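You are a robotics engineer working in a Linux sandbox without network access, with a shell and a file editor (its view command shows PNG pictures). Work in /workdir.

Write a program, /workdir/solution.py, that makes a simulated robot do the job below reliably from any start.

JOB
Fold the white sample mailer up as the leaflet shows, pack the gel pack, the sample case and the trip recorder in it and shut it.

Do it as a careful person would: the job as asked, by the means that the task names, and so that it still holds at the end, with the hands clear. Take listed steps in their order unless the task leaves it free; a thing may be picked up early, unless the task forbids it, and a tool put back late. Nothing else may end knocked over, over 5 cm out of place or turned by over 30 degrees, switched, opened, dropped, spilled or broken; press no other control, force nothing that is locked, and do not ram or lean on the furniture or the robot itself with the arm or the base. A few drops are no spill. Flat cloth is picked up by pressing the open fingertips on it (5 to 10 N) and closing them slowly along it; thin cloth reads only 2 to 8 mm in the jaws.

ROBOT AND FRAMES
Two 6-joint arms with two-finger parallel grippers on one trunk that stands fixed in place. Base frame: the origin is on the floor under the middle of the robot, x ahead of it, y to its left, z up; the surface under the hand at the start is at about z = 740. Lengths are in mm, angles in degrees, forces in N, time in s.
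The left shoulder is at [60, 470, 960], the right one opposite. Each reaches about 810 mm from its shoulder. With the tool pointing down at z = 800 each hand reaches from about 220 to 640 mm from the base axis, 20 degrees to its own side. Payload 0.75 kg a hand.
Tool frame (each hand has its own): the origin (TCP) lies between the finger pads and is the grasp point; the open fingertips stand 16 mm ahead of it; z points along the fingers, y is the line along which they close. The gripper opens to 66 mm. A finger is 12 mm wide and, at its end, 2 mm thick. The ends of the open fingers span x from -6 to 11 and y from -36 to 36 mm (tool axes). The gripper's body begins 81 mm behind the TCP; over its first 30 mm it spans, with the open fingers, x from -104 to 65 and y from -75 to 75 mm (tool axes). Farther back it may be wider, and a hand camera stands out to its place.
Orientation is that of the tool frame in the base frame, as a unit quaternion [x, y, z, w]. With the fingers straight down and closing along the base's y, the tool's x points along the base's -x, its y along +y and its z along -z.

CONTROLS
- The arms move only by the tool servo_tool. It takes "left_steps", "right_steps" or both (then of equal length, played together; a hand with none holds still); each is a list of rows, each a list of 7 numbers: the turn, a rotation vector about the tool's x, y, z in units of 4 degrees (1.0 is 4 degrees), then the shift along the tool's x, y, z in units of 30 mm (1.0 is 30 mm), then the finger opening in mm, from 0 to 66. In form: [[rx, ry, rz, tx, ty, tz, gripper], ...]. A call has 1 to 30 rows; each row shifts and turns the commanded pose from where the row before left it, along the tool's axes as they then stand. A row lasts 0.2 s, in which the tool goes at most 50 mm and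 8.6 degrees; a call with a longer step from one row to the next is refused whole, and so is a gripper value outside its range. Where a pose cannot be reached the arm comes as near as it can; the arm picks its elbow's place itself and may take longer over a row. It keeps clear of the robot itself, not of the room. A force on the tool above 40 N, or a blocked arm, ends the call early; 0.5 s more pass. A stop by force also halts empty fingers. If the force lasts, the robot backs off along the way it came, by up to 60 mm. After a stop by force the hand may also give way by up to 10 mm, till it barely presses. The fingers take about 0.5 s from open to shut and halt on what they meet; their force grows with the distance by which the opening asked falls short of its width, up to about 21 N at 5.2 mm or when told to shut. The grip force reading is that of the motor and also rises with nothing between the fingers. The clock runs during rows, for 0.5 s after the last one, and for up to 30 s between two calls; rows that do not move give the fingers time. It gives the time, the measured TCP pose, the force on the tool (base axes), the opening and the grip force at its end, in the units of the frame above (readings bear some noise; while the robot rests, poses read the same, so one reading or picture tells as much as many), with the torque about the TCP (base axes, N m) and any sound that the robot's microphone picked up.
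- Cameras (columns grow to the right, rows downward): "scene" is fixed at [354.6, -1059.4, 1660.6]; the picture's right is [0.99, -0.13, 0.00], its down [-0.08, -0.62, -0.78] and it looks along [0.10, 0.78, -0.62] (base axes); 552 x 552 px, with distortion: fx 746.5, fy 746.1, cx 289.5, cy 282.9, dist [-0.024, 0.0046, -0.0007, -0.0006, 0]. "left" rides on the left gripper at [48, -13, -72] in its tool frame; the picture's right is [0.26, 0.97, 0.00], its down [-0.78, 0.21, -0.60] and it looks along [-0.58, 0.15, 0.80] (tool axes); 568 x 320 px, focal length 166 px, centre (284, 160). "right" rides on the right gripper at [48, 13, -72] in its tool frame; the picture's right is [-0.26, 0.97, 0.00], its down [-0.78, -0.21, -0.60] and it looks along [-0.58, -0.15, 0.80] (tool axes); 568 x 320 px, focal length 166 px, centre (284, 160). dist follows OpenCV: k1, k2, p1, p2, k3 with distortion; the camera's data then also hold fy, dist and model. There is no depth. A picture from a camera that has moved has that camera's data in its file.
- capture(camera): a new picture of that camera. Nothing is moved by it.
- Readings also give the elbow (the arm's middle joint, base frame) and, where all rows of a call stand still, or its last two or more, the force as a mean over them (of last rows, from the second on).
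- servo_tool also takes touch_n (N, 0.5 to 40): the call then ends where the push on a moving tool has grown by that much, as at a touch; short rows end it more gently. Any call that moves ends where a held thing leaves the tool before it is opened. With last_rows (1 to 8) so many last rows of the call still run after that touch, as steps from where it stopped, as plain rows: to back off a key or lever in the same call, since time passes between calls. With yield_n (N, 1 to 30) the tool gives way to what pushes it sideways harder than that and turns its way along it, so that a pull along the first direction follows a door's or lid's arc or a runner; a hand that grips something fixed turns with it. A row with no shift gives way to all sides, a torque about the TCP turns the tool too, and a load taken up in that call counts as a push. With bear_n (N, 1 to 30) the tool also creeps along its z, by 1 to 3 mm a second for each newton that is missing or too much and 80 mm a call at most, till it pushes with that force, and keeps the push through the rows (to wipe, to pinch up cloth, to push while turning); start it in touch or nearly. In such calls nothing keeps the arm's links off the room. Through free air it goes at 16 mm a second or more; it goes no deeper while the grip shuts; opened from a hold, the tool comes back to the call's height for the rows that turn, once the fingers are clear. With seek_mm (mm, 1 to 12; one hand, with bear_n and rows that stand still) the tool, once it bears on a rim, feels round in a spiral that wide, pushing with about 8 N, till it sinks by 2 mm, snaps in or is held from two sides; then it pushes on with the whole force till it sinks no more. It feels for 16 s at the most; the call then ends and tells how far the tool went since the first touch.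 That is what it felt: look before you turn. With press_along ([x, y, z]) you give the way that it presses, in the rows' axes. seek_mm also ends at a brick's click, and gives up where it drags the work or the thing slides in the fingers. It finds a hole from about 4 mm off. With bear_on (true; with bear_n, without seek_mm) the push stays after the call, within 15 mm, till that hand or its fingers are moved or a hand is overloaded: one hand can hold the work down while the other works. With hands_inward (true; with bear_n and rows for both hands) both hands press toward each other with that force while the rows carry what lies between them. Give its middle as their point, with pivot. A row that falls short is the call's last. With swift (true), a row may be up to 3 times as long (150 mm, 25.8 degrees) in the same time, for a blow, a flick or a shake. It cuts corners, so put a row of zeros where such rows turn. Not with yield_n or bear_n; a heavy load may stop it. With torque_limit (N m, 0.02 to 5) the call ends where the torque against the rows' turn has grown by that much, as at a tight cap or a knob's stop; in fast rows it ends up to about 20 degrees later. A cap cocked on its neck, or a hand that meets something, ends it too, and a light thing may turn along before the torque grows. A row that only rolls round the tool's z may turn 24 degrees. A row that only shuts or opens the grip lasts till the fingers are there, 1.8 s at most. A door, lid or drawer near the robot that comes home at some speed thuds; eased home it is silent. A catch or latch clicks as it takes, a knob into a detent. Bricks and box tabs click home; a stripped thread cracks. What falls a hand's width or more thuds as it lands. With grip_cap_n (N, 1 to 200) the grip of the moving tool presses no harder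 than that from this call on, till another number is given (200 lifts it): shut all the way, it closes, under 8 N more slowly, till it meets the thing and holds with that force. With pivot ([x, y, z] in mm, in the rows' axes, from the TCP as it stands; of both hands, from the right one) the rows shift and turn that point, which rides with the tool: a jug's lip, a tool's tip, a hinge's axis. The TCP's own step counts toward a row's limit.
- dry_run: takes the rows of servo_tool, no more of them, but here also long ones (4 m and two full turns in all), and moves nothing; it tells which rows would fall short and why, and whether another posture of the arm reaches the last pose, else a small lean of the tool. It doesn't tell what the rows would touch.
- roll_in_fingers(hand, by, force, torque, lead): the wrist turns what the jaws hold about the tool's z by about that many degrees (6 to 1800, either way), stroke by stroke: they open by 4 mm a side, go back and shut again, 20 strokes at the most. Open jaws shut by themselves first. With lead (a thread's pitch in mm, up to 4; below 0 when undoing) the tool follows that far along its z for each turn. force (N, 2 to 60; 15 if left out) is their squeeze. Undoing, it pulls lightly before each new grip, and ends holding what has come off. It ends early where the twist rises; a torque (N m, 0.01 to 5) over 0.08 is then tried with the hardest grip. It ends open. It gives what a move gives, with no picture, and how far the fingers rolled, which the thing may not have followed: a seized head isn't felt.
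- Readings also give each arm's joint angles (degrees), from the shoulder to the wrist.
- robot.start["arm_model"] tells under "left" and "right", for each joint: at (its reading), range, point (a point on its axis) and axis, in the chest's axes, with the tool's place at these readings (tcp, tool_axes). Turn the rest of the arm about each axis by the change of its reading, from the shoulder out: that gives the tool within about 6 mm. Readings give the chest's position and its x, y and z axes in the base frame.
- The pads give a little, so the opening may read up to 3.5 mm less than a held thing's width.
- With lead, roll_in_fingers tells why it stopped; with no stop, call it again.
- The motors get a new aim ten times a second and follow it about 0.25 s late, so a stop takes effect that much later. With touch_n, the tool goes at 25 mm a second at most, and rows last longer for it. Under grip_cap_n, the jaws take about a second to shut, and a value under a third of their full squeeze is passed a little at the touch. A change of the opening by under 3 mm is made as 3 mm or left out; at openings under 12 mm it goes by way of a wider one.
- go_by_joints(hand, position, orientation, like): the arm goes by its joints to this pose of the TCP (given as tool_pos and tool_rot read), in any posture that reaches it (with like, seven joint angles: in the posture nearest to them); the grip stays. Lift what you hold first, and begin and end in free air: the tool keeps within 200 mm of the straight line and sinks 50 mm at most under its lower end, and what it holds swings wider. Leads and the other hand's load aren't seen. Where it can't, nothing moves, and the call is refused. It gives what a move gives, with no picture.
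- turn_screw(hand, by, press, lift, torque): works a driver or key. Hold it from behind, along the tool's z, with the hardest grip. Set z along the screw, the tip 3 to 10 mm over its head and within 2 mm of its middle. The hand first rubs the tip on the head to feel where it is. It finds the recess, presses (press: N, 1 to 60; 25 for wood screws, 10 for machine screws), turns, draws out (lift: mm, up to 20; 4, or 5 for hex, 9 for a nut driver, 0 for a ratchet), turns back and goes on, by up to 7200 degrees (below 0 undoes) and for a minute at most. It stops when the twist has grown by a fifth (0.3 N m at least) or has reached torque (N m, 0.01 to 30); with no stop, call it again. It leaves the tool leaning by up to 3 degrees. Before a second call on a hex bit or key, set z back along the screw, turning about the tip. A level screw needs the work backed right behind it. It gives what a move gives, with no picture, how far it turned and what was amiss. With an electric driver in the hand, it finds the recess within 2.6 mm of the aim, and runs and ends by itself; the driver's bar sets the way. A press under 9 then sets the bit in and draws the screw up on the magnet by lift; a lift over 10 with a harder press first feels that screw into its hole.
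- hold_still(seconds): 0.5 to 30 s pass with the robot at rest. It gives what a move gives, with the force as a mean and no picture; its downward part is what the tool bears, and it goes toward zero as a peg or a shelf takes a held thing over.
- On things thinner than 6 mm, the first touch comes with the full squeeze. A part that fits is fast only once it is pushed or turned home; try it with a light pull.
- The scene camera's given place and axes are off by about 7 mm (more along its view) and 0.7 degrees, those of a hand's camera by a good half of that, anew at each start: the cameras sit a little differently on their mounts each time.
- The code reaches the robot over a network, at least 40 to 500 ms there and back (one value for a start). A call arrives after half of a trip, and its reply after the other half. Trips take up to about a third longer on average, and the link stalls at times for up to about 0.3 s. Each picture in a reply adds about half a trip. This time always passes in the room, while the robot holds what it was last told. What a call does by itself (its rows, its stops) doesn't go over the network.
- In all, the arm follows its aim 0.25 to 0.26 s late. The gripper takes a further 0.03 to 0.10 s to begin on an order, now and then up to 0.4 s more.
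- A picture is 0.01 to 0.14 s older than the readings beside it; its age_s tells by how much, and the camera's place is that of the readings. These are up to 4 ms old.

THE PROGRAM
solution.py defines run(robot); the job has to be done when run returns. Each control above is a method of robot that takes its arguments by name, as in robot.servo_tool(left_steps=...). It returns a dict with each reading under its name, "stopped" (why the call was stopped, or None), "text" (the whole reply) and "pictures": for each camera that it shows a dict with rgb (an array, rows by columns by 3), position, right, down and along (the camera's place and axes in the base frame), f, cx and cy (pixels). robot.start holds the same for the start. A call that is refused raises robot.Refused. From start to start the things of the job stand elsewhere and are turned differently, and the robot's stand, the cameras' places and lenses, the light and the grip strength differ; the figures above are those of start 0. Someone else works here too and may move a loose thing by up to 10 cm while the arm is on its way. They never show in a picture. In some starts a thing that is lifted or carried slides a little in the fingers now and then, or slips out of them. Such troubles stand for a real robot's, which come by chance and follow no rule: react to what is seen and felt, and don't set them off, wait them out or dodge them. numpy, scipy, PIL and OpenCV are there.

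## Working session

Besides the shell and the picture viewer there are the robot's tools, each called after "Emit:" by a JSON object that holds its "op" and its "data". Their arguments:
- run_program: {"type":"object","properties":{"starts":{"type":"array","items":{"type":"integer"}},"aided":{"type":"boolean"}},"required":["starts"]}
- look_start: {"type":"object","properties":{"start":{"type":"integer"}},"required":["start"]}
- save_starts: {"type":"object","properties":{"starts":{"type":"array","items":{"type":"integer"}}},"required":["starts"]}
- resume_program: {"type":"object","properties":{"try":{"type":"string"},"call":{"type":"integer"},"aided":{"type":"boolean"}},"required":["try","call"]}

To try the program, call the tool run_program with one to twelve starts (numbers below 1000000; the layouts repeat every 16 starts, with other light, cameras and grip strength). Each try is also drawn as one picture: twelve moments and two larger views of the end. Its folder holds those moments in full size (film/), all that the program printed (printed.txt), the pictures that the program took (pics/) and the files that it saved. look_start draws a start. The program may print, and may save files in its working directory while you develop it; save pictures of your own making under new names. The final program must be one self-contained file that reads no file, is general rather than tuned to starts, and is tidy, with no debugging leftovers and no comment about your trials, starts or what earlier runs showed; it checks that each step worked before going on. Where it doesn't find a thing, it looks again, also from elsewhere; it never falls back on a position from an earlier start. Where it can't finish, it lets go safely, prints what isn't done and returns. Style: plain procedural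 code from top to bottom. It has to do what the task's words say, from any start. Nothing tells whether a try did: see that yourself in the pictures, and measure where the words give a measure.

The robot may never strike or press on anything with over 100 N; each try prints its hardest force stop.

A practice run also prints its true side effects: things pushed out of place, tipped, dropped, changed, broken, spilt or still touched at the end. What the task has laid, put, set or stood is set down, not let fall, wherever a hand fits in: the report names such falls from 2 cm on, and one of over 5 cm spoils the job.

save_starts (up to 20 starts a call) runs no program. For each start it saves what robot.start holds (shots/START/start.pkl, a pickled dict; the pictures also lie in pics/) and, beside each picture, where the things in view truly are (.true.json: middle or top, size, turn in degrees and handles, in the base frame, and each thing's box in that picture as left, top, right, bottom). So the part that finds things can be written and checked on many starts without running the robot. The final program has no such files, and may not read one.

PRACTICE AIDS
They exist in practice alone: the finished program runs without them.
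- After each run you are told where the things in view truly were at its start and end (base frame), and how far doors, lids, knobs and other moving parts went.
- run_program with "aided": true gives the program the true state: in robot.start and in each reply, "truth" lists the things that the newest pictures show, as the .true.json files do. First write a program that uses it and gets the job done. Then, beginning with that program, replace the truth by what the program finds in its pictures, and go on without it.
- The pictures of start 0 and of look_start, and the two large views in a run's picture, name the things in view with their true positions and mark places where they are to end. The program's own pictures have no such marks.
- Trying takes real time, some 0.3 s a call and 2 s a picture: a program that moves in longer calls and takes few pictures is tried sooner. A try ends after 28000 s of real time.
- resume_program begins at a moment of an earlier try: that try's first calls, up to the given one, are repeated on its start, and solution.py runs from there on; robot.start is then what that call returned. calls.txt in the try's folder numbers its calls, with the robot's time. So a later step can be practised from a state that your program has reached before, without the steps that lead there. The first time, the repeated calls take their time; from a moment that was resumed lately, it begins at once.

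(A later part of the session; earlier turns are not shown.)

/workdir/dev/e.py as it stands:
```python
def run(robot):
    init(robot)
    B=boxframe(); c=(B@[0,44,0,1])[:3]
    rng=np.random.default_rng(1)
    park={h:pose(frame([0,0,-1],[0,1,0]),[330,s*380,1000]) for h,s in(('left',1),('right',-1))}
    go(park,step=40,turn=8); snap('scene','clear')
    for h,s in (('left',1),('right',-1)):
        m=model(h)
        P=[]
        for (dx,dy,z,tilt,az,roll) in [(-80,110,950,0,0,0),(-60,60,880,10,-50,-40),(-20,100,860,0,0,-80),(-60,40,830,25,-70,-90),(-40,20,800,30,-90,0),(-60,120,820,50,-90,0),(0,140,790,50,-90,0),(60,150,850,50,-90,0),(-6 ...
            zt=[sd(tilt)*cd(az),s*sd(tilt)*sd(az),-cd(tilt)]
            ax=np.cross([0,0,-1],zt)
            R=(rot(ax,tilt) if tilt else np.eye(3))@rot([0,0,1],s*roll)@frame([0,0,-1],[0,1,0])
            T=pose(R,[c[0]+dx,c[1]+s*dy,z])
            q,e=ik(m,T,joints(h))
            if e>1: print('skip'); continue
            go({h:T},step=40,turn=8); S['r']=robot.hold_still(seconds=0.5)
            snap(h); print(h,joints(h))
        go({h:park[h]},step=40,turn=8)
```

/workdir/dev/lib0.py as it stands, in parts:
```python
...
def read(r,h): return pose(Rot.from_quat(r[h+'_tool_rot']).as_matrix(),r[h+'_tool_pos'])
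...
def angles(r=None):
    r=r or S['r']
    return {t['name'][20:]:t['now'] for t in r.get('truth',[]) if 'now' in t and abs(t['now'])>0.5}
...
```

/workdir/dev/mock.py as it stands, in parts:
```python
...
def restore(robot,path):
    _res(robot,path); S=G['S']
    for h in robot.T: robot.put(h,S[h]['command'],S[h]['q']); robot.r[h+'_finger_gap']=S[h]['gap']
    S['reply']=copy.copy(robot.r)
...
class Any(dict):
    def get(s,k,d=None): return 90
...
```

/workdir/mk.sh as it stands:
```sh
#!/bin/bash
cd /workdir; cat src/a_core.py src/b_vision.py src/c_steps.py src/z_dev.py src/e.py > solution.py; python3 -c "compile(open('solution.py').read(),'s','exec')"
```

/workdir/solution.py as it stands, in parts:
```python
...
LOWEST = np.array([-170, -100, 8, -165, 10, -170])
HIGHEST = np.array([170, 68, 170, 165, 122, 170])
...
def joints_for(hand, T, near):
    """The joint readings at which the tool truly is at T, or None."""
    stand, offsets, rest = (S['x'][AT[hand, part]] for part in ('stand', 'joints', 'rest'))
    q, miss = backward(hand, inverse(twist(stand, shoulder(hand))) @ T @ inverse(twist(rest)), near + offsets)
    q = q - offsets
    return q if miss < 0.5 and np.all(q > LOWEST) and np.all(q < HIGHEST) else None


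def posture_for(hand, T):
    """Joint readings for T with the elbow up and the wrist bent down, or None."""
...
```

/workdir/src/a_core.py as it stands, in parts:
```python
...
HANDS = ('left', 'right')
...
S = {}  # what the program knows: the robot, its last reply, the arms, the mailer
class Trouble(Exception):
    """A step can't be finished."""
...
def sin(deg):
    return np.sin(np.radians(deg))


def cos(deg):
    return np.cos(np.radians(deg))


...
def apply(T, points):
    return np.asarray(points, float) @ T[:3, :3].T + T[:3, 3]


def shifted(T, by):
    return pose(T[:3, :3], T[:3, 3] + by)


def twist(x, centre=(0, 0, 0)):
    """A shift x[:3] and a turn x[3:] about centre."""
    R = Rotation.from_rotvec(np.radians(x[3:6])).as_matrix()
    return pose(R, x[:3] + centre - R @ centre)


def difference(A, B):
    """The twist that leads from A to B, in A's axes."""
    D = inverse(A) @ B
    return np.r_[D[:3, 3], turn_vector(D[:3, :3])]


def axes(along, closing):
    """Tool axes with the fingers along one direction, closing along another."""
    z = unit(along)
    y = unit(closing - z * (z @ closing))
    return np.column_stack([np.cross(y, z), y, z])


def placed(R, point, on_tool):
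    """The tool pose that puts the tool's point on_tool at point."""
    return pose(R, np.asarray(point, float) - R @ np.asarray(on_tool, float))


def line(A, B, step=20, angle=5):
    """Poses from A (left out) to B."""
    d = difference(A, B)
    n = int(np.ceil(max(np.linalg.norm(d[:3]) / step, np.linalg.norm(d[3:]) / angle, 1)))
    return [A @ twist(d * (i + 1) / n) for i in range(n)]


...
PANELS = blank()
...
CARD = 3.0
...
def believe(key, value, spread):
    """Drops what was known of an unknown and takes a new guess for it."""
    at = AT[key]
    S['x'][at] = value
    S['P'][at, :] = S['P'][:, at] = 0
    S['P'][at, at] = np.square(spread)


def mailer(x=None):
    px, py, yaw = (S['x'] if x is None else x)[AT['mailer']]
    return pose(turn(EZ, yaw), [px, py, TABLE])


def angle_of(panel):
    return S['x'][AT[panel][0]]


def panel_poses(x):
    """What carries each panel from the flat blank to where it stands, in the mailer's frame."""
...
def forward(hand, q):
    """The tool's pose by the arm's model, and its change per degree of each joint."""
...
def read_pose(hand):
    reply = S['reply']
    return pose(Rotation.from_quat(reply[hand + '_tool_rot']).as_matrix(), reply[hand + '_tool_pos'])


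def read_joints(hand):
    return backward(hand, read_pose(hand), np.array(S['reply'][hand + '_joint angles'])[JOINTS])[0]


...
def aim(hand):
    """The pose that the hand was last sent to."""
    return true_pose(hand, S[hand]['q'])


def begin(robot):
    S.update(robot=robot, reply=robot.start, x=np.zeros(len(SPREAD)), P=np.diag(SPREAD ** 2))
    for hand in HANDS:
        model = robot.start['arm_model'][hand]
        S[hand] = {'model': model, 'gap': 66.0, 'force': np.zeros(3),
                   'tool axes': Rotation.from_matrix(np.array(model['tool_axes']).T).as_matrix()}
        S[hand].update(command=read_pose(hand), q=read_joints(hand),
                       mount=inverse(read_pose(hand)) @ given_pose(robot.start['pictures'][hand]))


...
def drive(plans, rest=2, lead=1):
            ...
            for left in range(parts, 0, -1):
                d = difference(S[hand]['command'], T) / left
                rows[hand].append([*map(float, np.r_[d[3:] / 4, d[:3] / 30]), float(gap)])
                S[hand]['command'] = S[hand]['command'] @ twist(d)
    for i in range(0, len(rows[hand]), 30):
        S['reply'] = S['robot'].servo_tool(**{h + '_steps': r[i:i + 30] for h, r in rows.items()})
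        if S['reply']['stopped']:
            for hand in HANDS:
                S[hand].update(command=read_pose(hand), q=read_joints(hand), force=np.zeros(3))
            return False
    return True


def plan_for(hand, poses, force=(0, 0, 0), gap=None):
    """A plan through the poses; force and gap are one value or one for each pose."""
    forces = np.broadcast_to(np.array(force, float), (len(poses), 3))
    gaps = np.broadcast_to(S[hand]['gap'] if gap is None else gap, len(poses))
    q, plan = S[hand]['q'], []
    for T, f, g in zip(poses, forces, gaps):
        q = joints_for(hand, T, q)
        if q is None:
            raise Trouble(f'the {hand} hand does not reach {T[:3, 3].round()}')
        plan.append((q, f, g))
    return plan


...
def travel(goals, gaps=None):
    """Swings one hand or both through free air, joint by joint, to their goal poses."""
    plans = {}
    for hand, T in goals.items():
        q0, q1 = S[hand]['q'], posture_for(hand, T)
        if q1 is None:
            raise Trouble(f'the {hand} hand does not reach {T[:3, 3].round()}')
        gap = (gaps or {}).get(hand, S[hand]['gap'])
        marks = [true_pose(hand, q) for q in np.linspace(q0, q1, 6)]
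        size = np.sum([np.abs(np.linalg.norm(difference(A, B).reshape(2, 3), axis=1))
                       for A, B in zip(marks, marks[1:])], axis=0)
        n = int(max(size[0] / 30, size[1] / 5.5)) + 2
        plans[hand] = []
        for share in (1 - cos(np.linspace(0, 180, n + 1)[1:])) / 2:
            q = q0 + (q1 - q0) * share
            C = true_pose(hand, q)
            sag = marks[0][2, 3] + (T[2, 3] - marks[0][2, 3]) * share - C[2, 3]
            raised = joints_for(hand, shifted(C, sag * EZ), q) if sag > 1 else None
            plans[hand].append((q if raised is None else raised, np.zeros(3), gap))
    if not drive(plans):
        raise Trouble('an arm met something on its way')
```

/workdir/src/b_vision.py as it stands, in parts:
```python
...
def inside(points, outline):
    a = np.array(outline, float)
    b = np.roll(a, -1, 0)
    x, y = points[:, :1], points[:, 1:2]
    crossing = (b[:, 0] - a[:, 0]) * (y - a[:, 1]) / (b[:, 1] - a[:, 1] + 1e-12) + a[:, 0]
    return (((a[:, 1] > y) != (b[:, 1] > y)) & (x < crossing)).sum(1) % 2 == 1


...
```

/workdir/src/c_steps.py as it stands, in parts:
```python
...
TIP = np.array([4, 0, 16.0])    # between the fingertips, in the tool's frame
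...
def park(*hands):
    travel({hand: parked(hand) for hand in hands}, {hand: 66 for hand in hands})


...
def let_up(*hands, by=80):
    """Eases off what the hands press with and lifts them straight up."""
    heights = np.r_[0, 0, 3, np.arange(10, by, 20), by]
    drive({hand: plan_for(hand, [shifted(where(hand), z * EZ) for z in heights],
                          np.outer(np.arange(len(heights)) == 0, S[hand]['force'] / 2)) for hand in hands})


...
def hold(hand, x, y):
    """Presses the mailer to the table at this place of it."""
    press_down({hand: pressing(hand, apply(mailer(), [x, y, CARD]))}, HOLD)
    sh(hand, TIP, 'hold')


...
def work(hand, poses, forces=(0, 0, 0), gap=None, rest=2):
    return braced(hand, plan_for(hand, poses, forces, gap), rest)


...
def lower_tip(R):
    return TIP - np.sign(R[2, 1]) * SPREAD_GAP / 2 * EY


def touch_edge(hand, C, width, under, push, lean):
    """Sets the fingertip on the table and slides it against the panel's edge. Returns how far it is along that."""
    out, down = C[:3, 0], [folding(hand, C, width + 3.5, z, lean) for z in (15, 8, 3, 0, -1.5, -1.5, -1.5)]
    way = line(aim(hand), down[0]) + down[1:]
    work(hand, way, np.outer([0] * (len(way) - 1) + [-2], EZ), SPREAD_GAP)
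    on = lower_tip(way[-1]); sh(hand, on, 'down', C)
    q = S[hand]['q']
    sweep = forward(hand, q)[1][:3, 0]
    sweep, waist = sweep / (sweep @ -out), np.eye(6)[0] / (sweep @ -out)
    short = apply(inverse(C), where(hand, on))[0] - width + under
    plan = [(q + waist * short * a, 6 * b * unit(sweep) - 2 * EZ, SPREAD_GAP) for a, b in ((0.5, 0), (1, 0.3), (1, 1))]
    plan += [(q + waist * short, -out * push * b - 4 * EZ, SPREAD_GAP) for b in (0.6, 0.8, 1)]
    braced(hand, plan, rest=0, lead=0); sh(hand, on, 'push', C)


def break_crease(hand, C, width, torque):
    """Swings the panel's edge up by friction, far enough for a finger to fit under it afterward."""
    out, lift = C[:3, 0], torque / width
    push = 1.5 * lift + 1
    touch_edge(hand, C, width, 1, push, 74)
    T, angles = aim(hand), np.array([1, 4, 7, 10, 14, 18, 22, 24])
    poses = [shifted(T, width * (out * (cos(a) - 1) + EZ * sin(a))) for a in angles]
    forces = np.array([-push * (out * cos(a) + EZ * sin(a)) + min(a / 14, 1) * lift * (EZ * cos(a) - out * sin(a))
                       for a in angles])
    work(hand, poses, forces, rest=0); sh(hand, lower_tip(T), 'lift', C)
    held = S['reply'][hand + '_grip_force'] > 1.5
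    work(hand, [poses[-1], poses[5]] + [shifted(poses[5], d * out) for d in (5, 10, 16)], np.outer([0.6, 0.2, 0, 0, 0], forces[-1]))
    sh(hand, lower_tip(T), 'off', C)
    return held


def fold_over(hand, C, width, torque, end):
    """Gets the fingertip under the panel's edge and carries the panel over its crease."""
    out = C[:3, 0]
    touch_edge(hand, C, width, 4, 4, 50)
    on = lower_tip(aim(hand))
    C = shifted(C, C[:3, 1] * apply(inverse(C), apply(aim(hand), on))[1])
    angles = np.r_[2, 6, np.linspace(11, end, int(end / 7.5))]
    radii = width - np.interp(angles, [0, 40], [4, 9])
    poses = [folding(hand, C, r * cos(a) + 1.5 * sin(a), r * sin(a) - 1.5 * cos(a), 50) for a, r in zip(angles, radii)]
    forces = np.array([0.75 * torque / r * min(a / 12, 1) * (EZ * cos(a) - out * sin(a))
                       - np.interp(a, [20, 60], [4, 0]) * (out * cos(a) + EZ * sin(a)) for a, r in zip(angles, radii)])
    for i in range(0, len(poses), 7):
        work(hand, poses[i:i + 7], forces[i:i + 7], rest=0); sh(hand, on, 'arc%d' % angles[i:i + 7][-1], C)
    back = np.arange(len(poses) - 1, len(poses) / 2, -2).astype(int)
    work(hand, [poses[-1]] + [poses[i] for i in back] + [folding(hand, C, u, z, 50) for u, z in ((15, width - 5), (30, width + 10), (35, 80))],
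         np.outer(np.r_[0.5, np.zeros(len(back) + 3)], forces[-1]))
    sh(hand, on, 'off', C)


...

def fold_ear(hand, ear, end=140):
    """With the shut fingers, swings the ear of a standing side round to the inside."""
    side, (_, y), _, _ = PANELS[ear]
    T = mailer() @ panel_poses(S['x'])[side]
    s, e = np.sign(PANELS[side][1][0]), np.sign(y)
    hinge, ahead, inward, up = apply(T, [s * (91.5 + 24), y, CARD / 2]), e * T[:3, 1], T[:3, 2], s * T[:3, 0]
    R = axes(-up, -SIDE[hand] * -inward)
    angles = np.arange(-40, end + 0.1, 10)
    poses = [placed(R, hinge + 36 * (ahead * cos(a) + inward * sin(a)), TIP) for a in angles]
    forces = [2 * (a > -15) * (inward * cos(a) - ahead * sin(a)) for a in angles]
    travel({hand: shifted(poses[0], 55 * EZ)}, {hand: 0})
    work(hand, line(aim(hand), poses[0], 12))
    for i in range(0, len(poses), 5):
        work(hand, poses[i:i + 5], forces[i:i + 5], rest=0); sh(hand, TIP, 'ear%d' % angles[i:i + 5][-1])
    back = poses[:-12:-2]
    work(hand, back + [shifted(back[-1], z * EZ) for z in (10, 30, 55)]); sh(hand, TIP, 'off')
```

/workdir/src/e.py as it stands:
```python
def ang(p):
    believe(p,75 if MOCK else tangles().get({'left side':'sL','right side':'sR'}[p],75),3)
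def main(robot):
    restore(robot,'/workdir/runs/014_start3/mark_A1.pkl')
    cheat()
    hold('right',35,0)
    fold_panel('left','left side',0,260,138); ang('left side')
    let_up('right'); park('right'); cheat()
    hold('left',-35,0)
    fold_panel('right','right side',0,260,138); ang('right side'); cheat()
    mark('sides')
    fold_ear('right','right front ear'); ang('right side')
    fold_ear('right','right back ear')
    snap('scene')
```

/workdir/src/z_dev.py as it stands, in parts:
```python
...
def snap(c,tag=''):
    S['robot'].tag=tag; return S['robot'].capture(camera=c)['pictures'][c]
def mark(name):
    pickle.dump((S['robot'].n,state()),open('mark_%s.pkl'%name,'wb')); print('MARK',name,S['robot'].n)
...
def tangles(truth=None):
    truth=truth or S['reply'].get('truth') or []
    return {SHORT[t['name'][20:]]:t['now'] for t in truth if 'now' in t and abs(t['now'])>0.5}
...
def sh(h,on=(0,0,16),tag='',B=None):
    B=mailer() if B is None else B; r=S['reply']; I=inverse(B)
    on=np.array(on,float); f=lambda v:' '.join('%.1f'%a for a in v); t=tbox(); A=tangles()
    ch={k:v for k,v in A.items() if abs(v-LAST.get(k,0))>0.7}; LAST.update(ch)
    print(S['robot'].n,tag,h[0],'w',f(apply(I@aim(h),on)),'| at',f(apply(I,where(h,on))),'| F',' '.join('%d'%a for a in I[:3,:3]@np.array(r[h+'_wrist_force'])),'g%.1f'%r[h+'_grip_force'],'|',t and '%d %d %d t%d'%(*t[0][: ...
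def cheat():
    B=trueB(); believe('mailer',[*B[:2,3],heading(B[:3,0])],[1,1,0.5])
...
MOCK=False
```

Emit:
{"op": "resume_program", "data": {"try": "014_start3", "call": 34, "aided": true}}

```text
start 3: the program ran to its end; ended at 159 s after 30 calls; force stops 1, the hardest at 40 N; side effects: mailer is still touched; picture: runs/029_start3/film.png
truly, at the start (base frame, mm): white sample mailer middle [391.0, -35.0, 741.0], turned -17.0 degrees; gel pack middle [458.0, 293.0, 751.0], turned -65.0 degrees; white sample mailer inside top [391.0, -33.0, 743.0], turned -17.0 degrees; sample case middle [498.0, -301.0, 752.0], turned 46.0 degrees; trip recorder middle [362.0, -284.0, 749.0], turned -139.0 degrees; white sample mailer left back ear middle [305.0, 72.0, 741.0], turned to 0.0 degrees (shut 90.0, open 0.0); white sample mailer inner wall middle [354.0, -157.0, 741.0], turned to 0.0 degrees (shut 90.0, open 0.0); white sample mailer left lid wing middle [337.0, 142.0, 741.0], turned to 0.0 degrees (shut 90.0, open 0.0); white sample mailer wall top middle [361.0, -134.0, 741.0], turned to -0.0 degrees (shut 90.0, open 0.0); white sample mailer back wall middle [413.0, 40.0, 741.0], turned to -0.0 degrees (shut 90.0, open 0.0); white sample mailer front wall middle [368.0, -110.0, 741.0], turned to -0.0 degrees (shut 90.0, open 0.0); white sample mailer lid middle [434.0, 110.0, 741.0], turned to -0.0 degrees (shut 90.0, open 0.0); white sample mailer left side middle [282.0, -2.0, 741.0], turned to 0.0 degrees (shut 90.0, open 0.0); white sample mailer right front ear middle [476.0, -144.0, 741.0], turned to -0.0 degrees (shut 90.0, open 0.0); white sample mailer lid flap middle [454.0, 176.0, 741.0], turned to 0.0 degrees (shut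 90.0, open 0.0); white sample mailer left front ear middle [259.0, -79.0, 741.0], turned to -0.0 degrees (shut 90.0, open 0.0)
truly, at the end (base frame, mm): white sample mailer middle [387.0, -5.0, 741.0], turned -84.0 degrees; gel pack middle [458.0, 293.0, 751.0], turned -65.0 degrees; white sample mailer inside top [389.0, -5.0, 743.0], turned -84.0 degrees; sample case middle [498.0, -301.0, 752.0], turned 46.0 degrees; white sample mailer left side middle [377.0, 94.0, 762.0], turned to 70.3 degrees (shut 90.0, open 0.0); white sample mailer right front ear middle [319.0, -125.0, 743.0], turned to 0.3 degrees (shut 90.0, open 0.0); white sample mailer front wall middle [309.0, -13.0, 742.0], turned to 0.2 degrees (shut 90.0, open 0.0); white sample mailer right side middle [399.0, -117.0, 742.0], turned to 2.3 degrees (shut 90.0, open 0.0); white sample mailer back wall middle [465.0, 3.0, 742.0], turned to 0.1 degrees (shut 90.0, open 0.0); white sample mailer left front ear middle [297.0, 86.0, 762.0], turned to -0.6 degrees (shut 90.0, open 0.0); white sample mailer left back ear middle [454.0, 102.0, 762.0], turned to -0.7 degrees (shut 90.0, open 0.0); white sample mailer wall top middle [285.0, -15.0, 742.0], turned to -0.0 degrees (shut 90.0, open 0.0); white sample mailer inner wall middle [260.0, -18.0, 742.0], turned to -0.0 degrees (shut 90.0, open 0.0); white sample mailer right back ear middle [476.0, -109.0, 743.0], turned to 0.5 degrees (shut 90.0, open 0.0); white sample mailer lid middle [538.0, 11.0, 742.0], turned to -0.1 degrees (shut 90.0, open 0.0); white sample mailer left lid wing middle [530.0, 113.0, 742.0], turned to 0.8 degrees (shut 90.0, open 0.0)
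truly, parts that move: white sample mailer left back ear turns from 90 (shut) to 0 (open) degrees: 0 at the start, -4.4 to 0.3 on the way, -0.7 at the end; white sample mailer inner wall turns from 90 (shut) to 0 (open) degrees: 0 at the start, 0 to 0 on the way, -0 at the end; white sample mailer left lid wing turns from 90 (shut) to 0 (open) degrees: 0 at the start, 0 to 0.8 on the way, 0.8 at the end; white sample mailer wall top turns from 90 (shut) to 0 (open) degrees: -0 at the start, -0 to -0 on the way, -0 at the end; white sample mailer back wall turns from 90 (shut) to 0 (open) degrees: -0 at the start, -0 to 0.1 on the way, 0.1 at the end; white sample mailer front wall turns from 90 (shut) to 0 (open) degrees: -0 at the start, -0 to 0.4 on the way, 0.2 at the end; white sample mailer lid turns from 90 (shut) to 0 (open) degrees: -0 at the start, -0.1 to -0 on the way, -0.1 at the end; white sample mailer left side turns from 90 (shut) to 0 (open) degrees: 0 at the start, 0 to 137.4 on the way, 70.3 at the end
36 hold r w 33.5 1.0 3.9 | at 37.8 3.2 2.1 | F 5 -2 21 g19.6 | 387 -5 -85 t0 wR=1
38 down l w 46.6 0.0 -1.5 | at 47.7 4.2 -0.9 | F 0 -1 3 g0.2 | 387 -5 -85 t0 
39 push l w 41.2 7.1 -1.5 | at 41.1 11.1 -0.7 | F 7 -2 1 g4.8 | 386 -5 -84 t0 
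40 lift l w 37.5 7.1 16.0 | at 38.3 11.6 15.2 | F 10 0 -7 g4.7 | 386 -5 -84 t0 sL=21
41 off l w 55.1 7.1 11.8 | at 56.2 11.2 11.0 | F -3 -3 -2 g0.0 | 386 -5 -84 t0 sL=5
42 down l w 46.6 0.0 -1.5 | at 46.7 2.3 -0.4 | F -1 -2 -1 g0.1 | 386 -5 -84 t0 wL=1
43 push l w 39.3 9.6 -1.5 | at 39.8 11.5 -0.1 | F 1 -1 2 g0.3 | 386 -5 -84 t0 sL=7
44 arc40 l w 26.8 0.0 21.2 | at 26.6 2.2 23.6 | F 5 0 -7 g1.8 | 386 -5 -84 t0 sL=44
45 arc93 l w -0.4 0.0 34.1 | at -1.0 2.6 35.7 | F 10 4 2 g1.2 | 386 -5 -84 t0 sL=93
46 arc138 l w -24.3 0.0 23.9 | at -24.6 5.6 24.1 | F 11 7 10 g0.1 | 386 -5 -84 t0 sL=137 feL=-4 beL=-4
47 off l w 35.0 0.0 80.0 | at 36.1 4.6 79.8 | F 0 0 -1 g0.2 | 386 -5 -84 t0 sL=70 feL=-1 beL=-1
51 hold l w -33.3 0.6 3.9 | at -35.4 -3.7 2.9 | F -2 -2 17 g19.6 | 387 -5 -84 t0 
53 down r w 46.6 -0.0 -1.5 | at 48.0 2.8 -1.3 | F 0 0 3 g0.1 | 387 -5 -84 t0 
54 push r w 40.9 -4.4 -1.5 | at 41.1 -2.0 -1.0 | F 10 -2 4 g3.7 | 387 -5 -84 t0 
55 lift r w 37.2 -4.5 16.0 | at 38.9 -1.8 12.0 | F 10 1 -9 g5.4 | 387 -5 -84 t0 sR=17
56 off r w 54.8 -4.4 11.8 | at 56.5 -1.9 8.2 | F -1 3 -2 g0.0 | 387 -5 -84 t0 sR=2
57 down r w 46.6 -0.0 -1.5 | at 48.6 4.7 -0.8 | F 0 -2 3 g0.1 | 387 -5 -84 t0 
58 push r w 37.5 -7.2 -1.6 | at 42.3 0.3 -0.5 | F 2 3 3 g0.0 | 387 -5 -84 t0 
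59 arc40 r w 26.8 -0.0 21.2 | at 16.0 -2.3 25.2 | F -1 0 -7 g0.0 | 387 -5 -84 t0 
60 arc93 r w -0.4 -0.0 34.1 | at -11.3 -5.1 35.8 | F 5 -7 3 g0.1 | 387 -5 -84 t0 
61 arc138 r w -24.3 -0.0 23.9 | at -28.5 -5.3 19.8 | F 4 -6 4 g0.1 | 387 -5 -84 t0 
62 off r w 35.0 -0.0 80.0 | at 37.3 1.0 77.2 | F 0 0 -3 g0.0 | 387 -5 -84 t0 
MARK sides 62
64 STOP stopped in row 3 (right hand): the force on the tool passed its limit at 40 N (the readings are from after the stop); the commanded pose is now the measured one
EXC Trouble('an arm met something on its way') [('main', 987), ('fold_ear', 909), ('travel', 380)]
```

```bash
cd /workdir; python3 - <<'E'
s=open('src/a_core.py').read()
s=s.replace("'gap': 66.0, 'force': np.zeros(3),","'gap': 66.0, 'force': np.zeros(3), 'trips': 0,")
s=s.replace("q=read_joints(hand), force=np.zeros(3))","q=read_joints(hand), force=np.zeros(3), trips=0)")
s=s.replace("""        raise Trouble('an arm met something on its way')
""","""        raise Trouble('an arm met something on its way')
    for hand in goals:
        take_bearings(hand)
""")
s=s.replace('''def plan_for(''','''def take_bearings(hand):
    """At rest in free air, corrects the tally of the commands by where the arm has got to."""
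    arm = S[hand]
    arm['trips'] = arm.get('trips', 0) + 1
    miss = difference(forward(hand, arm['q'])[0], read_pose(hand))
    if np.linalg.norm(miss[:3]) > 2: print('   miss', hand, miss)
    arm['command'] = arm['command'] @ twist(miss * max(1 / arm['trips'], 0.4))


def plan_for(''')
open('src/a_core.py','w').write(s)
s=open('src/c_steps.py').read()
s=s.replace("np.array([1, 4, 7, 10, 14, 18, 22, 24])","np.array([1, 4, 7, 10, 14, 18, 22, 26, 29])")
s=s.replace("""    for i in range(0, len(poses), 7):
        work(hand, poses[i:i + 7], forces[i:i + 7], rest=0); sh(hand, on, 'arc%d' % angles[i:i + 7][-1], C)
""","""    for part in (slice(0, 7), slice(7, None)):
        work(hand, poses[part], forces[part], rest=0); sh(hand, on, 'arc%d' % angles[part][-1], C)
""")
s=s.replace("; sh(hand, on, 'down', C)","").replace("    sh(hand, lower_tip(T), 'off', C)\n","")
open('src/c_steps.py','w').write(s)
s=open('src/e.py').read()
s=s.replace('138','146').replace("    snap('scene')","""    let_up('left'); park('left'); cheat()
    hold('right',35,0); ang('left side')
    fold_ear('left','left front ear'); ang('left side')
    fold_ear('left','left back ear')
    let_up('right'); park(*HANDS); cheat(); mark('ears')
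    snap('scene'); snap('left'); snap('right')""").replace("    mark('sides')","    mark('sides')\n    if min(angle_of('left side'),angle_of('right side'))<60: return")
open('src/e.py','w').write(s)
E
./mk.sh; python3 dev/mock.py 3
```

```text
MARK sides 60
MARK ears 98
time 157 calls 64
```

Emit:
{"op": "resume_program", "data": {"try": "014_start3", "call": 34, "aided": true}}

```text
start 3: the program ran to its end; ended at 250 s after 67 calls; force stops 0; side effects: none; picture: runs/030_start3/film.png
truly, at the start (base frame, mm): white sample mailer middle [391.0, -35.0, 741.0], turned -17.0 degrees; gel pack middle [458.0, 293.0, 751.0], turned -65.0 degrees; white sample mailer inside top [391.0, -33.0, 743.0], turned -17.0 degrees; sample case middle [498.0, -301.0, 752.0], turned 46.0 degrees; trip recorder middle [362.0, -284.0, 749.0], turned -139.0 degrees; white sample mailer left back ear middle [305.0, 72.0, 741.0], turned to 0.0 degrees (shut 90.0, open 0.0); white sample mailer inner wall middle [354.0, -157.0, 741.0], turned to 0.0 degrees (shut 90.0, open 0.0); white sample mailer left lid wing middle [337.0, 142.0, 741.0], turned to 0.0 degrees (shut 90.0, open 0.0); white sample mailer wall top middle [361.0, -134.0, 741.0], turned to -0.0 degrees (shut 90.0, open 0.0); white sample mailer back wall middle [413.0, 40.0, 741.0], turned to -0.0 degrees (shut 90.0, open 0.0); white sample mailer front wall middle [368.0, -110.0, 741.0], turned to -0.0 degrees (shut 90.0, open 0.0); white sample mailer lid middle [434.0, 110.0, 741.0], turned to -0.0 degrees (shut 90.0, open 0.0); white sample mailer left side middle [282.0, -2.0, 741.0], turned to 0.0 degrees (shut 90.0, open 0.0); white sample mailer right front ear middle [476.0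, -144.0, 741.0], turned to -0.0 degrees (shut 90.0, open 0.0); white sample mailer lid flap middle [454.0, 176.0, 741.0], turned to 0.0 degrees (shut 90.0, open 0.0); white sample mailer left front ear middle [259.0, -79.0, 741.0], turned to -0.0 degrees (shut 90.0, open 0.0)
truly, at the end (base frame, mm): white sample mailer middle [425.0, -4.0, 741.0], turned -93.0 degrees; gel pack middle [458.0, 293.0, 751.0], turned -65.0 degrees; sample case middle [498.0, -301.0, 752.0], turned 46.0 degrees; trip recorder middle [362.0, -284.0, 749.0], turned -139.0 degrees; white sample mailer right front ear middle [343.0, -89.0, 765.0], turned to 21.7 degrees (shut 90.0, open 0.0); white sample mailer right side middle [421.0, -102.0, 762.0], turned to 72.3 degrees (shut 90.0, open 0.0); white sample mailer left side middle [430.0, 94.0, 762.0], turned to 72.9 degrees (shut 90.0, open 0.0); white sample mailer right back ear middle [498.0, -102.0, 763.0], turned to 8.5 degrees (shut 90.0, open 0.0); white sample mailer left back ear middle [507.0, 91.0, 761.0], turned to -4.0 degrees (shut 90.0, open 0.0); white sample mailer right lid wing middle [574.0, -114.0, 742.0], turned to 1.1 degrees (shut 90.0, open 0.0); white sample mailer front wall middle [347.0, 0.0, 742.0], turned to -0.0 degrees (shut 90.0, open 0.0); white sample mailer left lid wing middle [584.0, 91.0, 742.0], turned to 1.2 degrees (shut 90.0, open 0.0); white sample mailer back wall middle [503.0, -8.0, 742.0], turned to 0.1 degrees (shut 90.0, open 0.0); white sample mailer lid middle [576.0, -11.0, 742.0], turned to -0.1 degrees (shut 90.0, open 0.0)
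truly, parts that move: white sample mailer left back ear turns from 90 (shut) to 0 (open) degrees: 0 at the start, -11.5 to 0.3 on the way, -4 at the end; white sample mailer inner wall turns from 90 (shut) to 0 (open) degrees: 0 at the start, 0 to 1.8 on the way, 1.4 at the end; white sample mailer left lid wing turns from 90 (shut) to 0 (open) degrees: 0 at the start, 0 to 1.2 on the way, 1.2 at the end; white sample mailer wall top turns from 90 (shut) to 0 (open) degrees: -0 at the start, -0.2 to 3.6 on the way, 0.5 at the end; white sample mailer back wall turns from 90 (shut) to 0 (open) degrees: -0 at the start, -0 to 3.6 on the way, 0.1 at the end; white sample mailer front wall turns from 90 (shut) to 0 (open) degrees: -0 at the start, -7.4 to 1.7 on the way, -0 at the end; white sample mailer lid turns from 90 (shut) to 0 (open) degrees: -0 at the start, -0.4 to 0.8 on the way, -0.1 at the end; white sample mailer left side turns from 90 (shut) to 0 (open) degrees: 0 at the start, 0 to 141.4 on the way, 72.9 at the end
 sR=73 beR=-6 feR=-6
MARK sides 60
   miss right [ 0.4  1.5  1.7 -0.2  0.1  0.2]
64 ear0 r w 98.4 -89.3 24.5 | at 97.0 -88.9 26.4 | F 7 -5 2 g19.0 | 386 -6 -85 t0 feR=4 sR=83
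65 ear50 r w 71.9 -76.4 32.4 | at 77.1 -82.5 30.8 | F 17 -17 10 g18.3 | 387 -6 -85 t1 feR=27 sR=98 front=-2 top=1
66 ear100 r w 64.4 -47.0 34.6 | at 68.4 -58.0 31.0 | F 17 -21 10 g19.1 | 404 6 -81 t2 back=2 sR=104 front=-6 top=3 inner=1
67 ear140 r w 76.2 -25.7 31.1 | at 70.6 -39.0 31.2 | F 9 -17 9 g19.3 | 415 13 -75 t1 sR=102 front=-4
68 off r w 76.2 -80.9 86.1 | at 85.4 -79.7 72.2 | F -2 5 -15 g18.9 | 392 -7 -84 t13 feR=4 back=4 front=2 sR=86 lid=1
71 ear0 r w 93.0 89.3 25.4 | at 89.0 86.8 26.8 | F 11 -14 3 g18.4 | 395 -5 -80 t0 beR=6 sR=95
72 ear50 r w 65.5 76.4 27.2 | at 85.1 89.1 26.6 | F 4 5 0 g18.6 | 396 -4 -80 t0 beR=16 sR=97 front=-1
73 ear100 r w 57.7 47.0 27.7 | at 91.7 76.3 27.2 | F -4 22 -3 g18.5 | 389 -7 -83 t0 beR=23 sR=96
74 ear140 r w 70.0 25.7 26.9 | at 100.7 53.6 28.8 | F -3 17 0 g18.6 | 381 -10 -88 t0 beR=10
75 off r w 70.0 80.9 81.9 | at 72.0 80.4 73.4 | F 0 0 -3 g18.3 | 400 1 -80 t0 beR=9 sR=74 feR=22
   miss left [ 1.8 -1.2 -1.9  0.7  0.5  0.3]
   miss right [ 1.1 -2.9  2.8  0.3  0.2 -0.1]
80 hold r w 33.6 1.1 3.9 | at 34.9 -1.0 2.2 | F 3 -5 19 g18.4 | 401 1 -80 t0 
   miss left [ 2.4 -0.8  0.9  0.   0.3 -0. ]
84 ear0 l w -98.8 -89.3 24.4 | at -98.1 -87.8 25.5 | F -9 -2 1 g19.1 | 401 1 -80 t0 feL=4 sL=84
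85 ear50 l w -72.5 -76.4 32.7 | at -78.2 -82.8 30.1 | F -19 -10 8 g20.0 | 401 1 -80 t0 feL=26 sL=97 front=-2 back=1 top=1
86 ear100 l w -65.0 -47.0 35.1 | at -65.9 -65.7 30.6 | F -17 -14 7 g20.2 | 416 -8 -82 t1 sL=103 front=-5 back=2 top=3
87 ear140 l w -76.7 -25.7 31.4 | at -70.9 -44.3 30.4 | F 1 -7 11 g20.4 | 427 -12 -90 t1 front=-4 sL=101
88 off l w -76.7 -80.9 86.4 | at -86.9 -74.2 70.0 | F 4 5 -15 g20.1 | 409 4 -81 t13 feL=6 front=2 back=3 sL=87
91 ear0 l w -92.9 89.3 25.5 | at -88.5 84.2 26.3 | F -12 -9 3 g19.5 | 416 4 -89 t0 sR=72 sL=94 feL=26
92 ear50 l w -65.4 76.4 27.1 | at -77.5 86.8 25.1 | F -19 -8 5 g19.0 | 418 4 -89 t2 sL=107 front=-7 back=2 inner=2
93 ear100 l w -57.5 47.0 27.6 | at -82.7 83.7 26.2 | F 6 18 0 g19.8 | 417 3 -89 t1 sL=101 front=-4 back=1 top=2 feL=26
94 ear140 l w -69.8 25.7 26.8 | at -90.1 57.2 27.9 | F 7 16 0 g19.3 | 415 2 -88 t0 sL=95
95 off l w -69.8 80.9 81.8 | at -71.0 81.4 76.1 | F 4 3 -2 g19.6 | 425 -4 -93 t0 sL=73 feL=24
   miss left [ 1.7 -1.8 -1.9  0.6  0.2  0.3]
   miss right [ 2.2 -0.7 -2.3 -0.4  0.5  0.2]
MARK ears 98
```

```bash
cd /workdir; python3 - <<'E'
s=open('src/c_steps.py').read()
i=s.index('def fold_ear')
s=s[:i]+'''def fold_ear(hand, ear, end=154):
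    """Takes the ear of a standing side from above and turns it round to the inside."""
    side, (_, y), _, outline = PANELS[ear]
    T = mailer() @ panel_poses(S['x'])[side]
    s, e = np.sign(PANELS[side][1][0]), np.sign(y)
    hinge, ahead, inward, up = apply(T, [s * (91.5 + 23), y, CARD / 2]), e * T[:3, 1], T[:3, 2], s * T[:3, 0]
    radius = max(abs(p[1] - y) for p in outline) - 11

    def grip(a):
        along = ahead * cos(a) + inward * sin(a)
        return placed(axes(-up, np.cross(-up, along)), hinge + radius * along, TIP)

    travel({hand: shifted(grip(0), 50 * up)}, {hand: 28})
    work(hand, line(aim(hand), grip(0), 12))
    work(hand, [grip(0)], gap=0); sh(hand, TIP, 'grip')
    angles = np.linspace(0, end, 21)[1:]
    for i in range(0, len(angles), 5):
        work(hand, [grip(a) for a in angles[i:i + 5]], rest=0); sh(hand, TIP, 'ear%d' % angles[i:i + 5][-1])
    work(hand, [grip(a) for a in np.linspace(end, 80, 10)])
    work(hand, [shifted(grip(80), z * up) for z in (0, 0, 0, 10, 30, 50)], gap=20); sh(hand, TIP, 'off')
'''
open('src/c_steps.py','w').write(s)
open('src/e.py','w').write('''def ang(p):
    believe(p,75 if MOCK else tangles().get({'left side':'sL','right side':'sR'}[p],75),3)
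def main(robot):
    restore(robot,'/workdir/runs/030_start3/mark_sides.pkl')
    fold_ear('right','right front ear'); ang('right side'); print(S['right']['q'])
    fold_ear('right','right back ear'); print(S['right']['q'])
    let_up('left'); park('left'); cheat()
    hold('right',35,0); ang('left side')
    fold_ear('left','left front ear'); ang('left side'); print(S['left']['q'])
    fold_ear('left','left back ear'); print(S['left']['q'])
    let_up('right'); park(*HANDS); cheat(); mark('ears')
    snap('scene'); snap('left'); snap('right')
''')
E
./mk.sh; python3 dev/mock.py 3
```

```text
EXC Trouble('the right hand does not reach [377. -93. 784.]') [('main', 994), ('fold_ear', 926), ('work', 824), ('plan_for', 356)]
time 10 calls 6
```

```bash
cd /workdir; cat dev/ld.py | head -60; cat > /tmp/j.py <<'E'
import sys; sys.path.insert(0,'/workdir/dev')
exec(open('/workdir/solution.py').read())
import pickle
n,st=pickle.load(open('/workdir/runs/030_start3/mark_sides.pkl','rb')); S.update(st)
LOWEST[5]=-999;HIGHEST[5]=999
believe('mailer',[380,0,-90],[1,1,1]); believe('left side',73,1); believe('right side',73,1)
for hand in HANDS:
  for nm in ('front','back'):
    ear=f'{hand} {nm} ear'
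    side, (_, y), _, outline = PANELS[ear]
    T = mailer() @ panel_poses(S['x'])[side]
    s, e = np.sign(PANELS[side][1][0]), np.sign(y)
    hinge, ahead, inward, up = apply(T, [s * (91.5 + 23), y, CARD / 2]), e * T[:3, 1], T[:3, 2], s * T[:3, 0]
    q=None
    for a in (0,50,100,154):
        along = ahead * cos(a) + inward * sin(a); P=placed(axes(-up, np.cross(-up, along)), hinge + 42 * along, TIP)
        q=posture_for(hand,P) if q is None else joints_for(hand,P,q); print(ear,a,q)
print(S['left']['model']['range'])
E
python3 /tmp/j.py
```

```text
for f in ('a_core','b_vision','z_dev'): exec(compile(open(f'/workdir/src/{f}.py').read(),f,'exec'))
def fresh(k):
    class R: start=pickle.load(open(f'/workdir/shots/{k%16}/start.pkl','rb'))
    begin(R); return R.start
def rundir(n,k=None): return sorted(glob.glob('/workdir/runs/%03d_start%s'%(n,'*' if k is None else k)))[0]
def grid(ims,cols,name='/workdir/v/a.png'):
    ims=list(ims)
    while len(ims)%cols: ims.append(ims[0]*0)
    cv2.imwrite(name,np.vstack([np.hstack(ims[i:i+cols]) for i in range(0,len(ims),cols)]))
def overlay(v,sc=1,x=None,crop=None):
    x=S['x'] if x is None else x
    im=(255*(v['rgb'][:,:,::-1]/255.)**0.8).astype(np.uint8)
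    im=cv2.resize(im,None,fx=sc,fy=sc,interpolation=cv2.INTER_CUBIC)
    mis,shown,good,px=match_edges(v,x,2); r=np.full(len(px),9.); 
    if good.any(): r[good]=abs(mis(x))
    for u,s,e in zip(px,shown,r):
        if s: cv2.circle(im,tuple(int(a) for a in ((u+.5)*sc-.5)*4),int(2+2*sc),(0,200,0) if e<.8 else (0,0,255),-1,cv2.LINE_AA,2)
    return im
exec(compile(open('/workdir/src/c_steps.py').read(),'c_steps','exec'))
def ideal(x=380,y=0,yaw=-90):
    fresh(0); believe('mailer',[x,y,yaw],[1,1,1])
def anyq(h,T):
    wrist=T[:3,3]-200*T[:3,2]-shoulder(h)
    out=[]
    for q5 in (0,70,-70):
      for roll in (0,120,-120):
        q,m=backward(h,T,np.array([-SIDE[h]*heading(wrist),20,80,q5,70,roll]))
        q[3:]=wrap(q[3:])
        if m<.5 and q[4]>0 and q[2]>0: return q.round()
left front ear 0 [ 52.9  27.  112.9  23.1  27.9  37.8]
left front ear 50 [ 53.7  29.8 105.1  19.9  32.4  92.2]
left front ear 100 [ 51.   32.9  98.4  19.1  36.4 141. ]
left front ear 154 [ 46.6  34.1  97.7  20.4  37.  189.6]
left back ear 0 [  36.4   46.    75.4   19.    49.6 -150.9]
left back ear 50 [  39.7   46.3   72.9   17.9   50.8 -196.5]
left back ear 100 [  42.7   42.8   79.2   18.    47.3 -244.4]
left back ear 154 [  43.2   38.    89.9   19.8   41.5 -300.4]
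right front ear 0 [ 52.8  26.8 113.1  24.8  26.8  31.5]
right front ear 50 [ 53.6  29.5 105.5  21.5  31.2  85.9]
right front ear 100 [ 50.9  32.6  99.   20.7  35.1 134.7]
right front ear 154 [ 46.5  33.7  98.3  22.1  35.7 183.4]
right back ear 0 [  36.2   45.5   76.2   20.6   48.2 -157. ]
right back ear 50 [  39.5   45.8   73.7   19.5   49.4 -202.7]
right back ear 100 [  42.5   42.4   79.8   19.6   46.  -250.6]
right back ear 154 [  43.    37.8   90.3   21.4   40.4 -306.6]
[[-175.0, 175.0], [-104.0, 70.0], [0.0, 0.0], [2.0, 178.0], [-175.0, 175.0], [-105.0, 126.0], [-175.0, 175.0]]
```

```bash
cd /workdir; sed -i 's/axes(-up, np.cross(-up, along))/axes(-up, np.cross(up, along))/' src/c_steps.py; sed -i "s/; print(S\['[a-z]*'\]\['q'\])//" src/e.py; ./mk.sh; python3 dev/mock.py 3
```

```text
MARK ears 104
time 106 calls 44
```

Emit:
{"op": "resume_program", "data": {"try": "030_start3", "call": 60, "aided": true}}

```text
start 3: the program ran to its end; ended at 263 s after 47 calls; force stops 0; side effects: none; picture: runs/031_start3/film.png
truly, at the start (base frame, mm): white sample mailer middle [391.0, -35.0, 741.0], turned -17.0 degrees; gel pack middle [458.0, 293.0, 751.0], turned -65.0 degrees; white sample mailer inside top [391.0, -33.0, 743.0], turned -17.0 degrees; sample case middle [498.0, -301.0, 752.0], turned 46.0 degrees; trip recorder middle [362.0, -284.0, 749.0], turned -139.0 degrees; white sample mailer left back ear middle [305.0, 72.0, 741.0], turned to 0.0 degrees (shut 90.0, open 0.0); white sample mailer inner wall middle [354.0, -157.0, 741.0], turned to 0.0 degrees (shut 90.0, open 0.0); white sample mailer left lid wing middle [337.0, 142.0, 741.0], turned to 0.0 degrees (shut 90.0, open 0.0); white sample mailer wall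 top middle [361.0, -134.0, 741.0], turned to -0.0 degrees (shut 90.0, open 0.0); white sample mailer back wall middle [413.0, 40.0, 741.0], turned to -0.0 degrees (shut 90.0, open 0.0); white sample mailer front wall middle [368.0, -110.0, 741.0], turned to -0.0 degrees (shut 90.0, open 0.0); white sample mailer lid middle [434.0, 110.0, 741.0], turned to -0.0 degrees (shut 90.0, open 0.0); white sample mailer left side middle [282.0, -2.0, 741.0], turned to 0.0 degrees (shut 90.0, open 0.0); white sample mailer right front ear middle [476.0, -144.0, 741.0], turned to -0.0 degrees (shut 90.0, open 0.0); white sample mailer lid flap middle [454.0, 176.0, 741.0], turned to 0.0 degrees (shut 90.0, open 0.0); white sample mailer left front ear middle [259.0, -79.0, 741.0], turned to -0.0 degrees (shut 90.0, open 0.0)
truly, at the end (base frame, mm): white sample mailer middle [387.0, -6.0, 741.0], turned -85.0 degrees; gel pack middle [458.0, 293.0, 751.0], turned -65.0 degrees; sample case middle [498.0, -301.0, 752.0], turned 46.0 degrees; trip recorder middle [362.0, -284.0, 749.0], turned -139.0 degrees; white sample mailer right side middle [396.0, -103.0, 762.0], turned to 73.7 degrees (shut 90.0, open 0.0); white sample mailer right front ear middle [336.0, -83.0, 770.0], turned to 79.5 degrees (shut 90.0, open 0.0); white sample mailer right back ear middle [452.0, -75.0, 769.0], turned to 78.4 degrees (shut 90.0, open 0.0); white sample mailer left lid wing middle [530.0, 111.0, 742.0], turned to 0.7 degrees (shut 90.0, open 0.0); white sample mailer front wall middle [309.0, -13.0, 742.0], turned to 0.1 degrees (shut 90.0, open 0.0); white sample mailer right lid wing middle [549.0, -93.0, 742.0], turned to 0.7 degrees (shut 90.0, open 0.0); white sample mailer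 back wall middle [465.0, 2.0, 742.0], turned to 0.1 degrees (shut 90.0, open 0.0); white sample mailer lid middle [537.0, 8.0, 742.0], turned to -0.1 degrees (shut 90.0, open 0.0); white sample mailer lid flap middle [605.0, 15.0, 742.0], turned to 0.6 degrees (shut 90.0, open 0.0)
truly, parts that move: white sample mailer left back ear turns from 90 (shut) to 0 (open) degrees: 0 at the start, -11.5 to 153 on the way, 78.6 at the end; white sample mailer inner wall turns from 90 (shut) to 0 (open) degrees: 0 at the start, 0 to 0 on the way, -0 at the end; white sample mailer left lid wing turns from 90 (shut) to 0 (open) degrees: 0 at the start, 0 to 0.8 on the way, 0.7 at the end; white sample mailer wall top turns from 90 (shut) to 0 (open) degrees: -0 at the start, -0 to -0 on the way, -0 at the end; white sample mailer back wall turns from 90 (shut) to 0 (open) degrees: -0 at the start, -0 to 0.2 on the way, 0.1 at the end; white sample mailer front wall turns from 90 (shut) to 0 (open) degrees: -0 at the start, -0 to 0.4 on the way, 0.1 at the end; white sample mailer lid turns from 90 (shut) to 0 (open) degrees: -0 at the start, -0.1 to -0 on the way, -0.1 at the end; white sample mailer left side turns from 90 (shut) to 0 (open) degrees: 0 at the start, 0 to 141.4 on the way, 73.2 at the end
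 1 -1 0 g25.0 | 386 -6 -85 t0 sL=73 beL=-4 feL=-4 sR=73 beR=-6
65 ear38 r w 71.8 -87.8 31.4 | at 72.4 -87.3 31.4 | F 8 -6 4 g25.4 | 387 -6 -85 t0 feR=38
66 ear77 r w 56.9 -63.2 35.8 | at 57.9 -63.4 35.7 | F 6 -7 2 g25.0 | 387 -6 -85 t0 feR=77
67 ear115 r w 59.9 -34.3 34.9 | at 60.8 -35.4 34.9 | F 7 -10 4 g24.7 | 387 -6 -85 t0 feR=115 sR=74
68 ear154 r w 79.5 -13.7 29.1 | at 79.4 -15.2 28.8 | F 0 1 8 g25.0 | 387 -6 -85 t0 feR=154 sR=76
70 off r w 70.7 -61.0 83.9 | at 72.8 -62.0 81.1 | F 3 -2 -2 g0.3 | 387 -6 -85 t0 feR=80 sR=74
73 grip r w 98.0 91.5 23.6 | at 98.0 91.9 22.6 | F -3 7 0 g24.7 | 387 -6 -85 t0 
74 ear38 r w 75.1 83.2 30.2 | at 75.3 84.0 29.3 | F -5 8 -2 g25.4 | 387 -6 -85 t0 beR=37
75 ear77 r w 62.2 61.9 34.0 | at 61.5 62.4 33.2 | F -6 10 -3 g24.9 | 387 -6 -85 t0 beR=76
76 ear115 r w 64.9 36.9 33.3 | at 63.7 36.8 32.8 | F -6 8 -1 g25.3 | 387 -6 -84 t0 beR=114
77 ear154 r w 81.9 19.0 28.3 | at 80.5 17.7 27.6 | F -5 7 -1 g25.1 | 387 -6 -84 t0 beR=153 sR=73
79 off r w 75.9 59.9 82.1 | at 77.1 58.8 75.6 | F 1 -1 -2 g0.1 | 386 -6 -85 t0 beR=78 sR=74
   miss left [ 1.1 -1.  -2.   0.4  0.4  0.2]
   miss right [-0.9 -2.6  3.5  0.4 -0.3  0.1]
83 hold r w 33.5 1.0 3.9 | at 34.9 -0.7 2.3 | F 0 0 18 g19.6 | 386 -6 -85 t0 
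   miss left [ 2.  -0.7  0.8  0.4  0.3  0.3]
87 grip l w -98.3 -97.4 23.5 | at -99.0 -95.8 23.3 | F -2 0 0 g25.2 | 386 -6 -85 t0 
88 ear38 l w -72.1 -87.8 31.6 | at -73.3 -86.8 31.2 | F -8 -4 2 g25.2 | 386 -6 -85 t0 feL=38
89 ear77 l w -57.3 -63.2 36.2 | at -58.7 -63.4 35.9 | F -10 -6 4 g25.4 | 386 -6 -85 t0 feL=77
90 ear115 l w -60.3 -34.3 35.3 | at -61.6 -35.4 34.8 | F -8 -6 3 g25.3 | 386 -6 -85 t0 feL=116
91 ear154 l w -79.9 -13.7 29.2 | at -79.5 -15.4 29.3 | F 7 4 -2 g24.6 | 386 -6 -85 t0 feL=154 sL=74
93 off l w -71.7 -61.0 84.1 | at -72.9 -60.6 81.6 | F 5 3 -1 g0.2 | 386 -6 -85 t0 feL=80 sL=73
96 grip l w -98.2 91.5 23.5 | at -98.8 91.8 23.3 | F -2 -2 0 g25.5 | 386 -6 -85 t0 beL=-2
97 ear38 l w -75.5 83.2 30.4 | at -75.3 83.2 30.4 | F -9 -10 3 g25.3 | 386 -6 -85 t0 beL=38
98 ear77 l w -62.6 61.9 34.4 | at -61.9 62.2 34.5 | F 9 8 -1 g24.5 | 386 -6 -85 t0 beL=76
99 ear115 l w -65.3 36.9 33.6 | at -63.9 36.3 33.9 | F 10 7 -1 g24.4 | 386 -6 -85 t0 beL=114
100 ear154 l w -82.2 19.0 28.4 | at -81.2 17.7 28.5 | F 7 5 -2 g25.0 | 386 -6 -85 t0 beL=153
102 off l w -76.9 59.9 82.3 | at -78.1 61.0 77.4 | F 3 2 -2 g0.0 | 386 -6 -85 t0 beL=79
   miss left [-0.3 -0.6 -2.   0.7 -0.1  0. ]
   miss right [ 2.3  0.9 -2.7 -0.8  0.4  0.2]
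MARK ears 104
```

```bash
cd /workdir; ls runs/031_start3 runs/031_start3/pics | head -40; python3 - <<'E'
import cv2,glob,numpy as np
f=sorted(glob.glob('/workdir/runs/031_start3/pics/*.png'))[-3:]; print(f)
ims=[cv2.imread(x) for x in f]; ims.sort(key=lambda a:-a.shape[0])
a=np.zeros((640,552+568,3),np.uint8); a[:552,:552]=ims[0]; a[:320,552:]=ims[1]; a[320:,552:]=ims[2]; cv2.imwrite('v/a.png',a)
E
```

```text
runs/031_start3:
calls.txt
film
film.png
log.pkl
mark_ears.pkl
pics
printed.txt
rec.pkl
solution.py

runs/031_start3/pics:
138_scene.json
138_scene.png
139_left.json
139_left.png
140_right.json
140_right.png
['/workdir/runs/031_start3/pics/138_scene.png', '/workdir/runs/031_start3/pics/139_left.png', '/workdir/runs/031_start3/pics/140_right.png']
```

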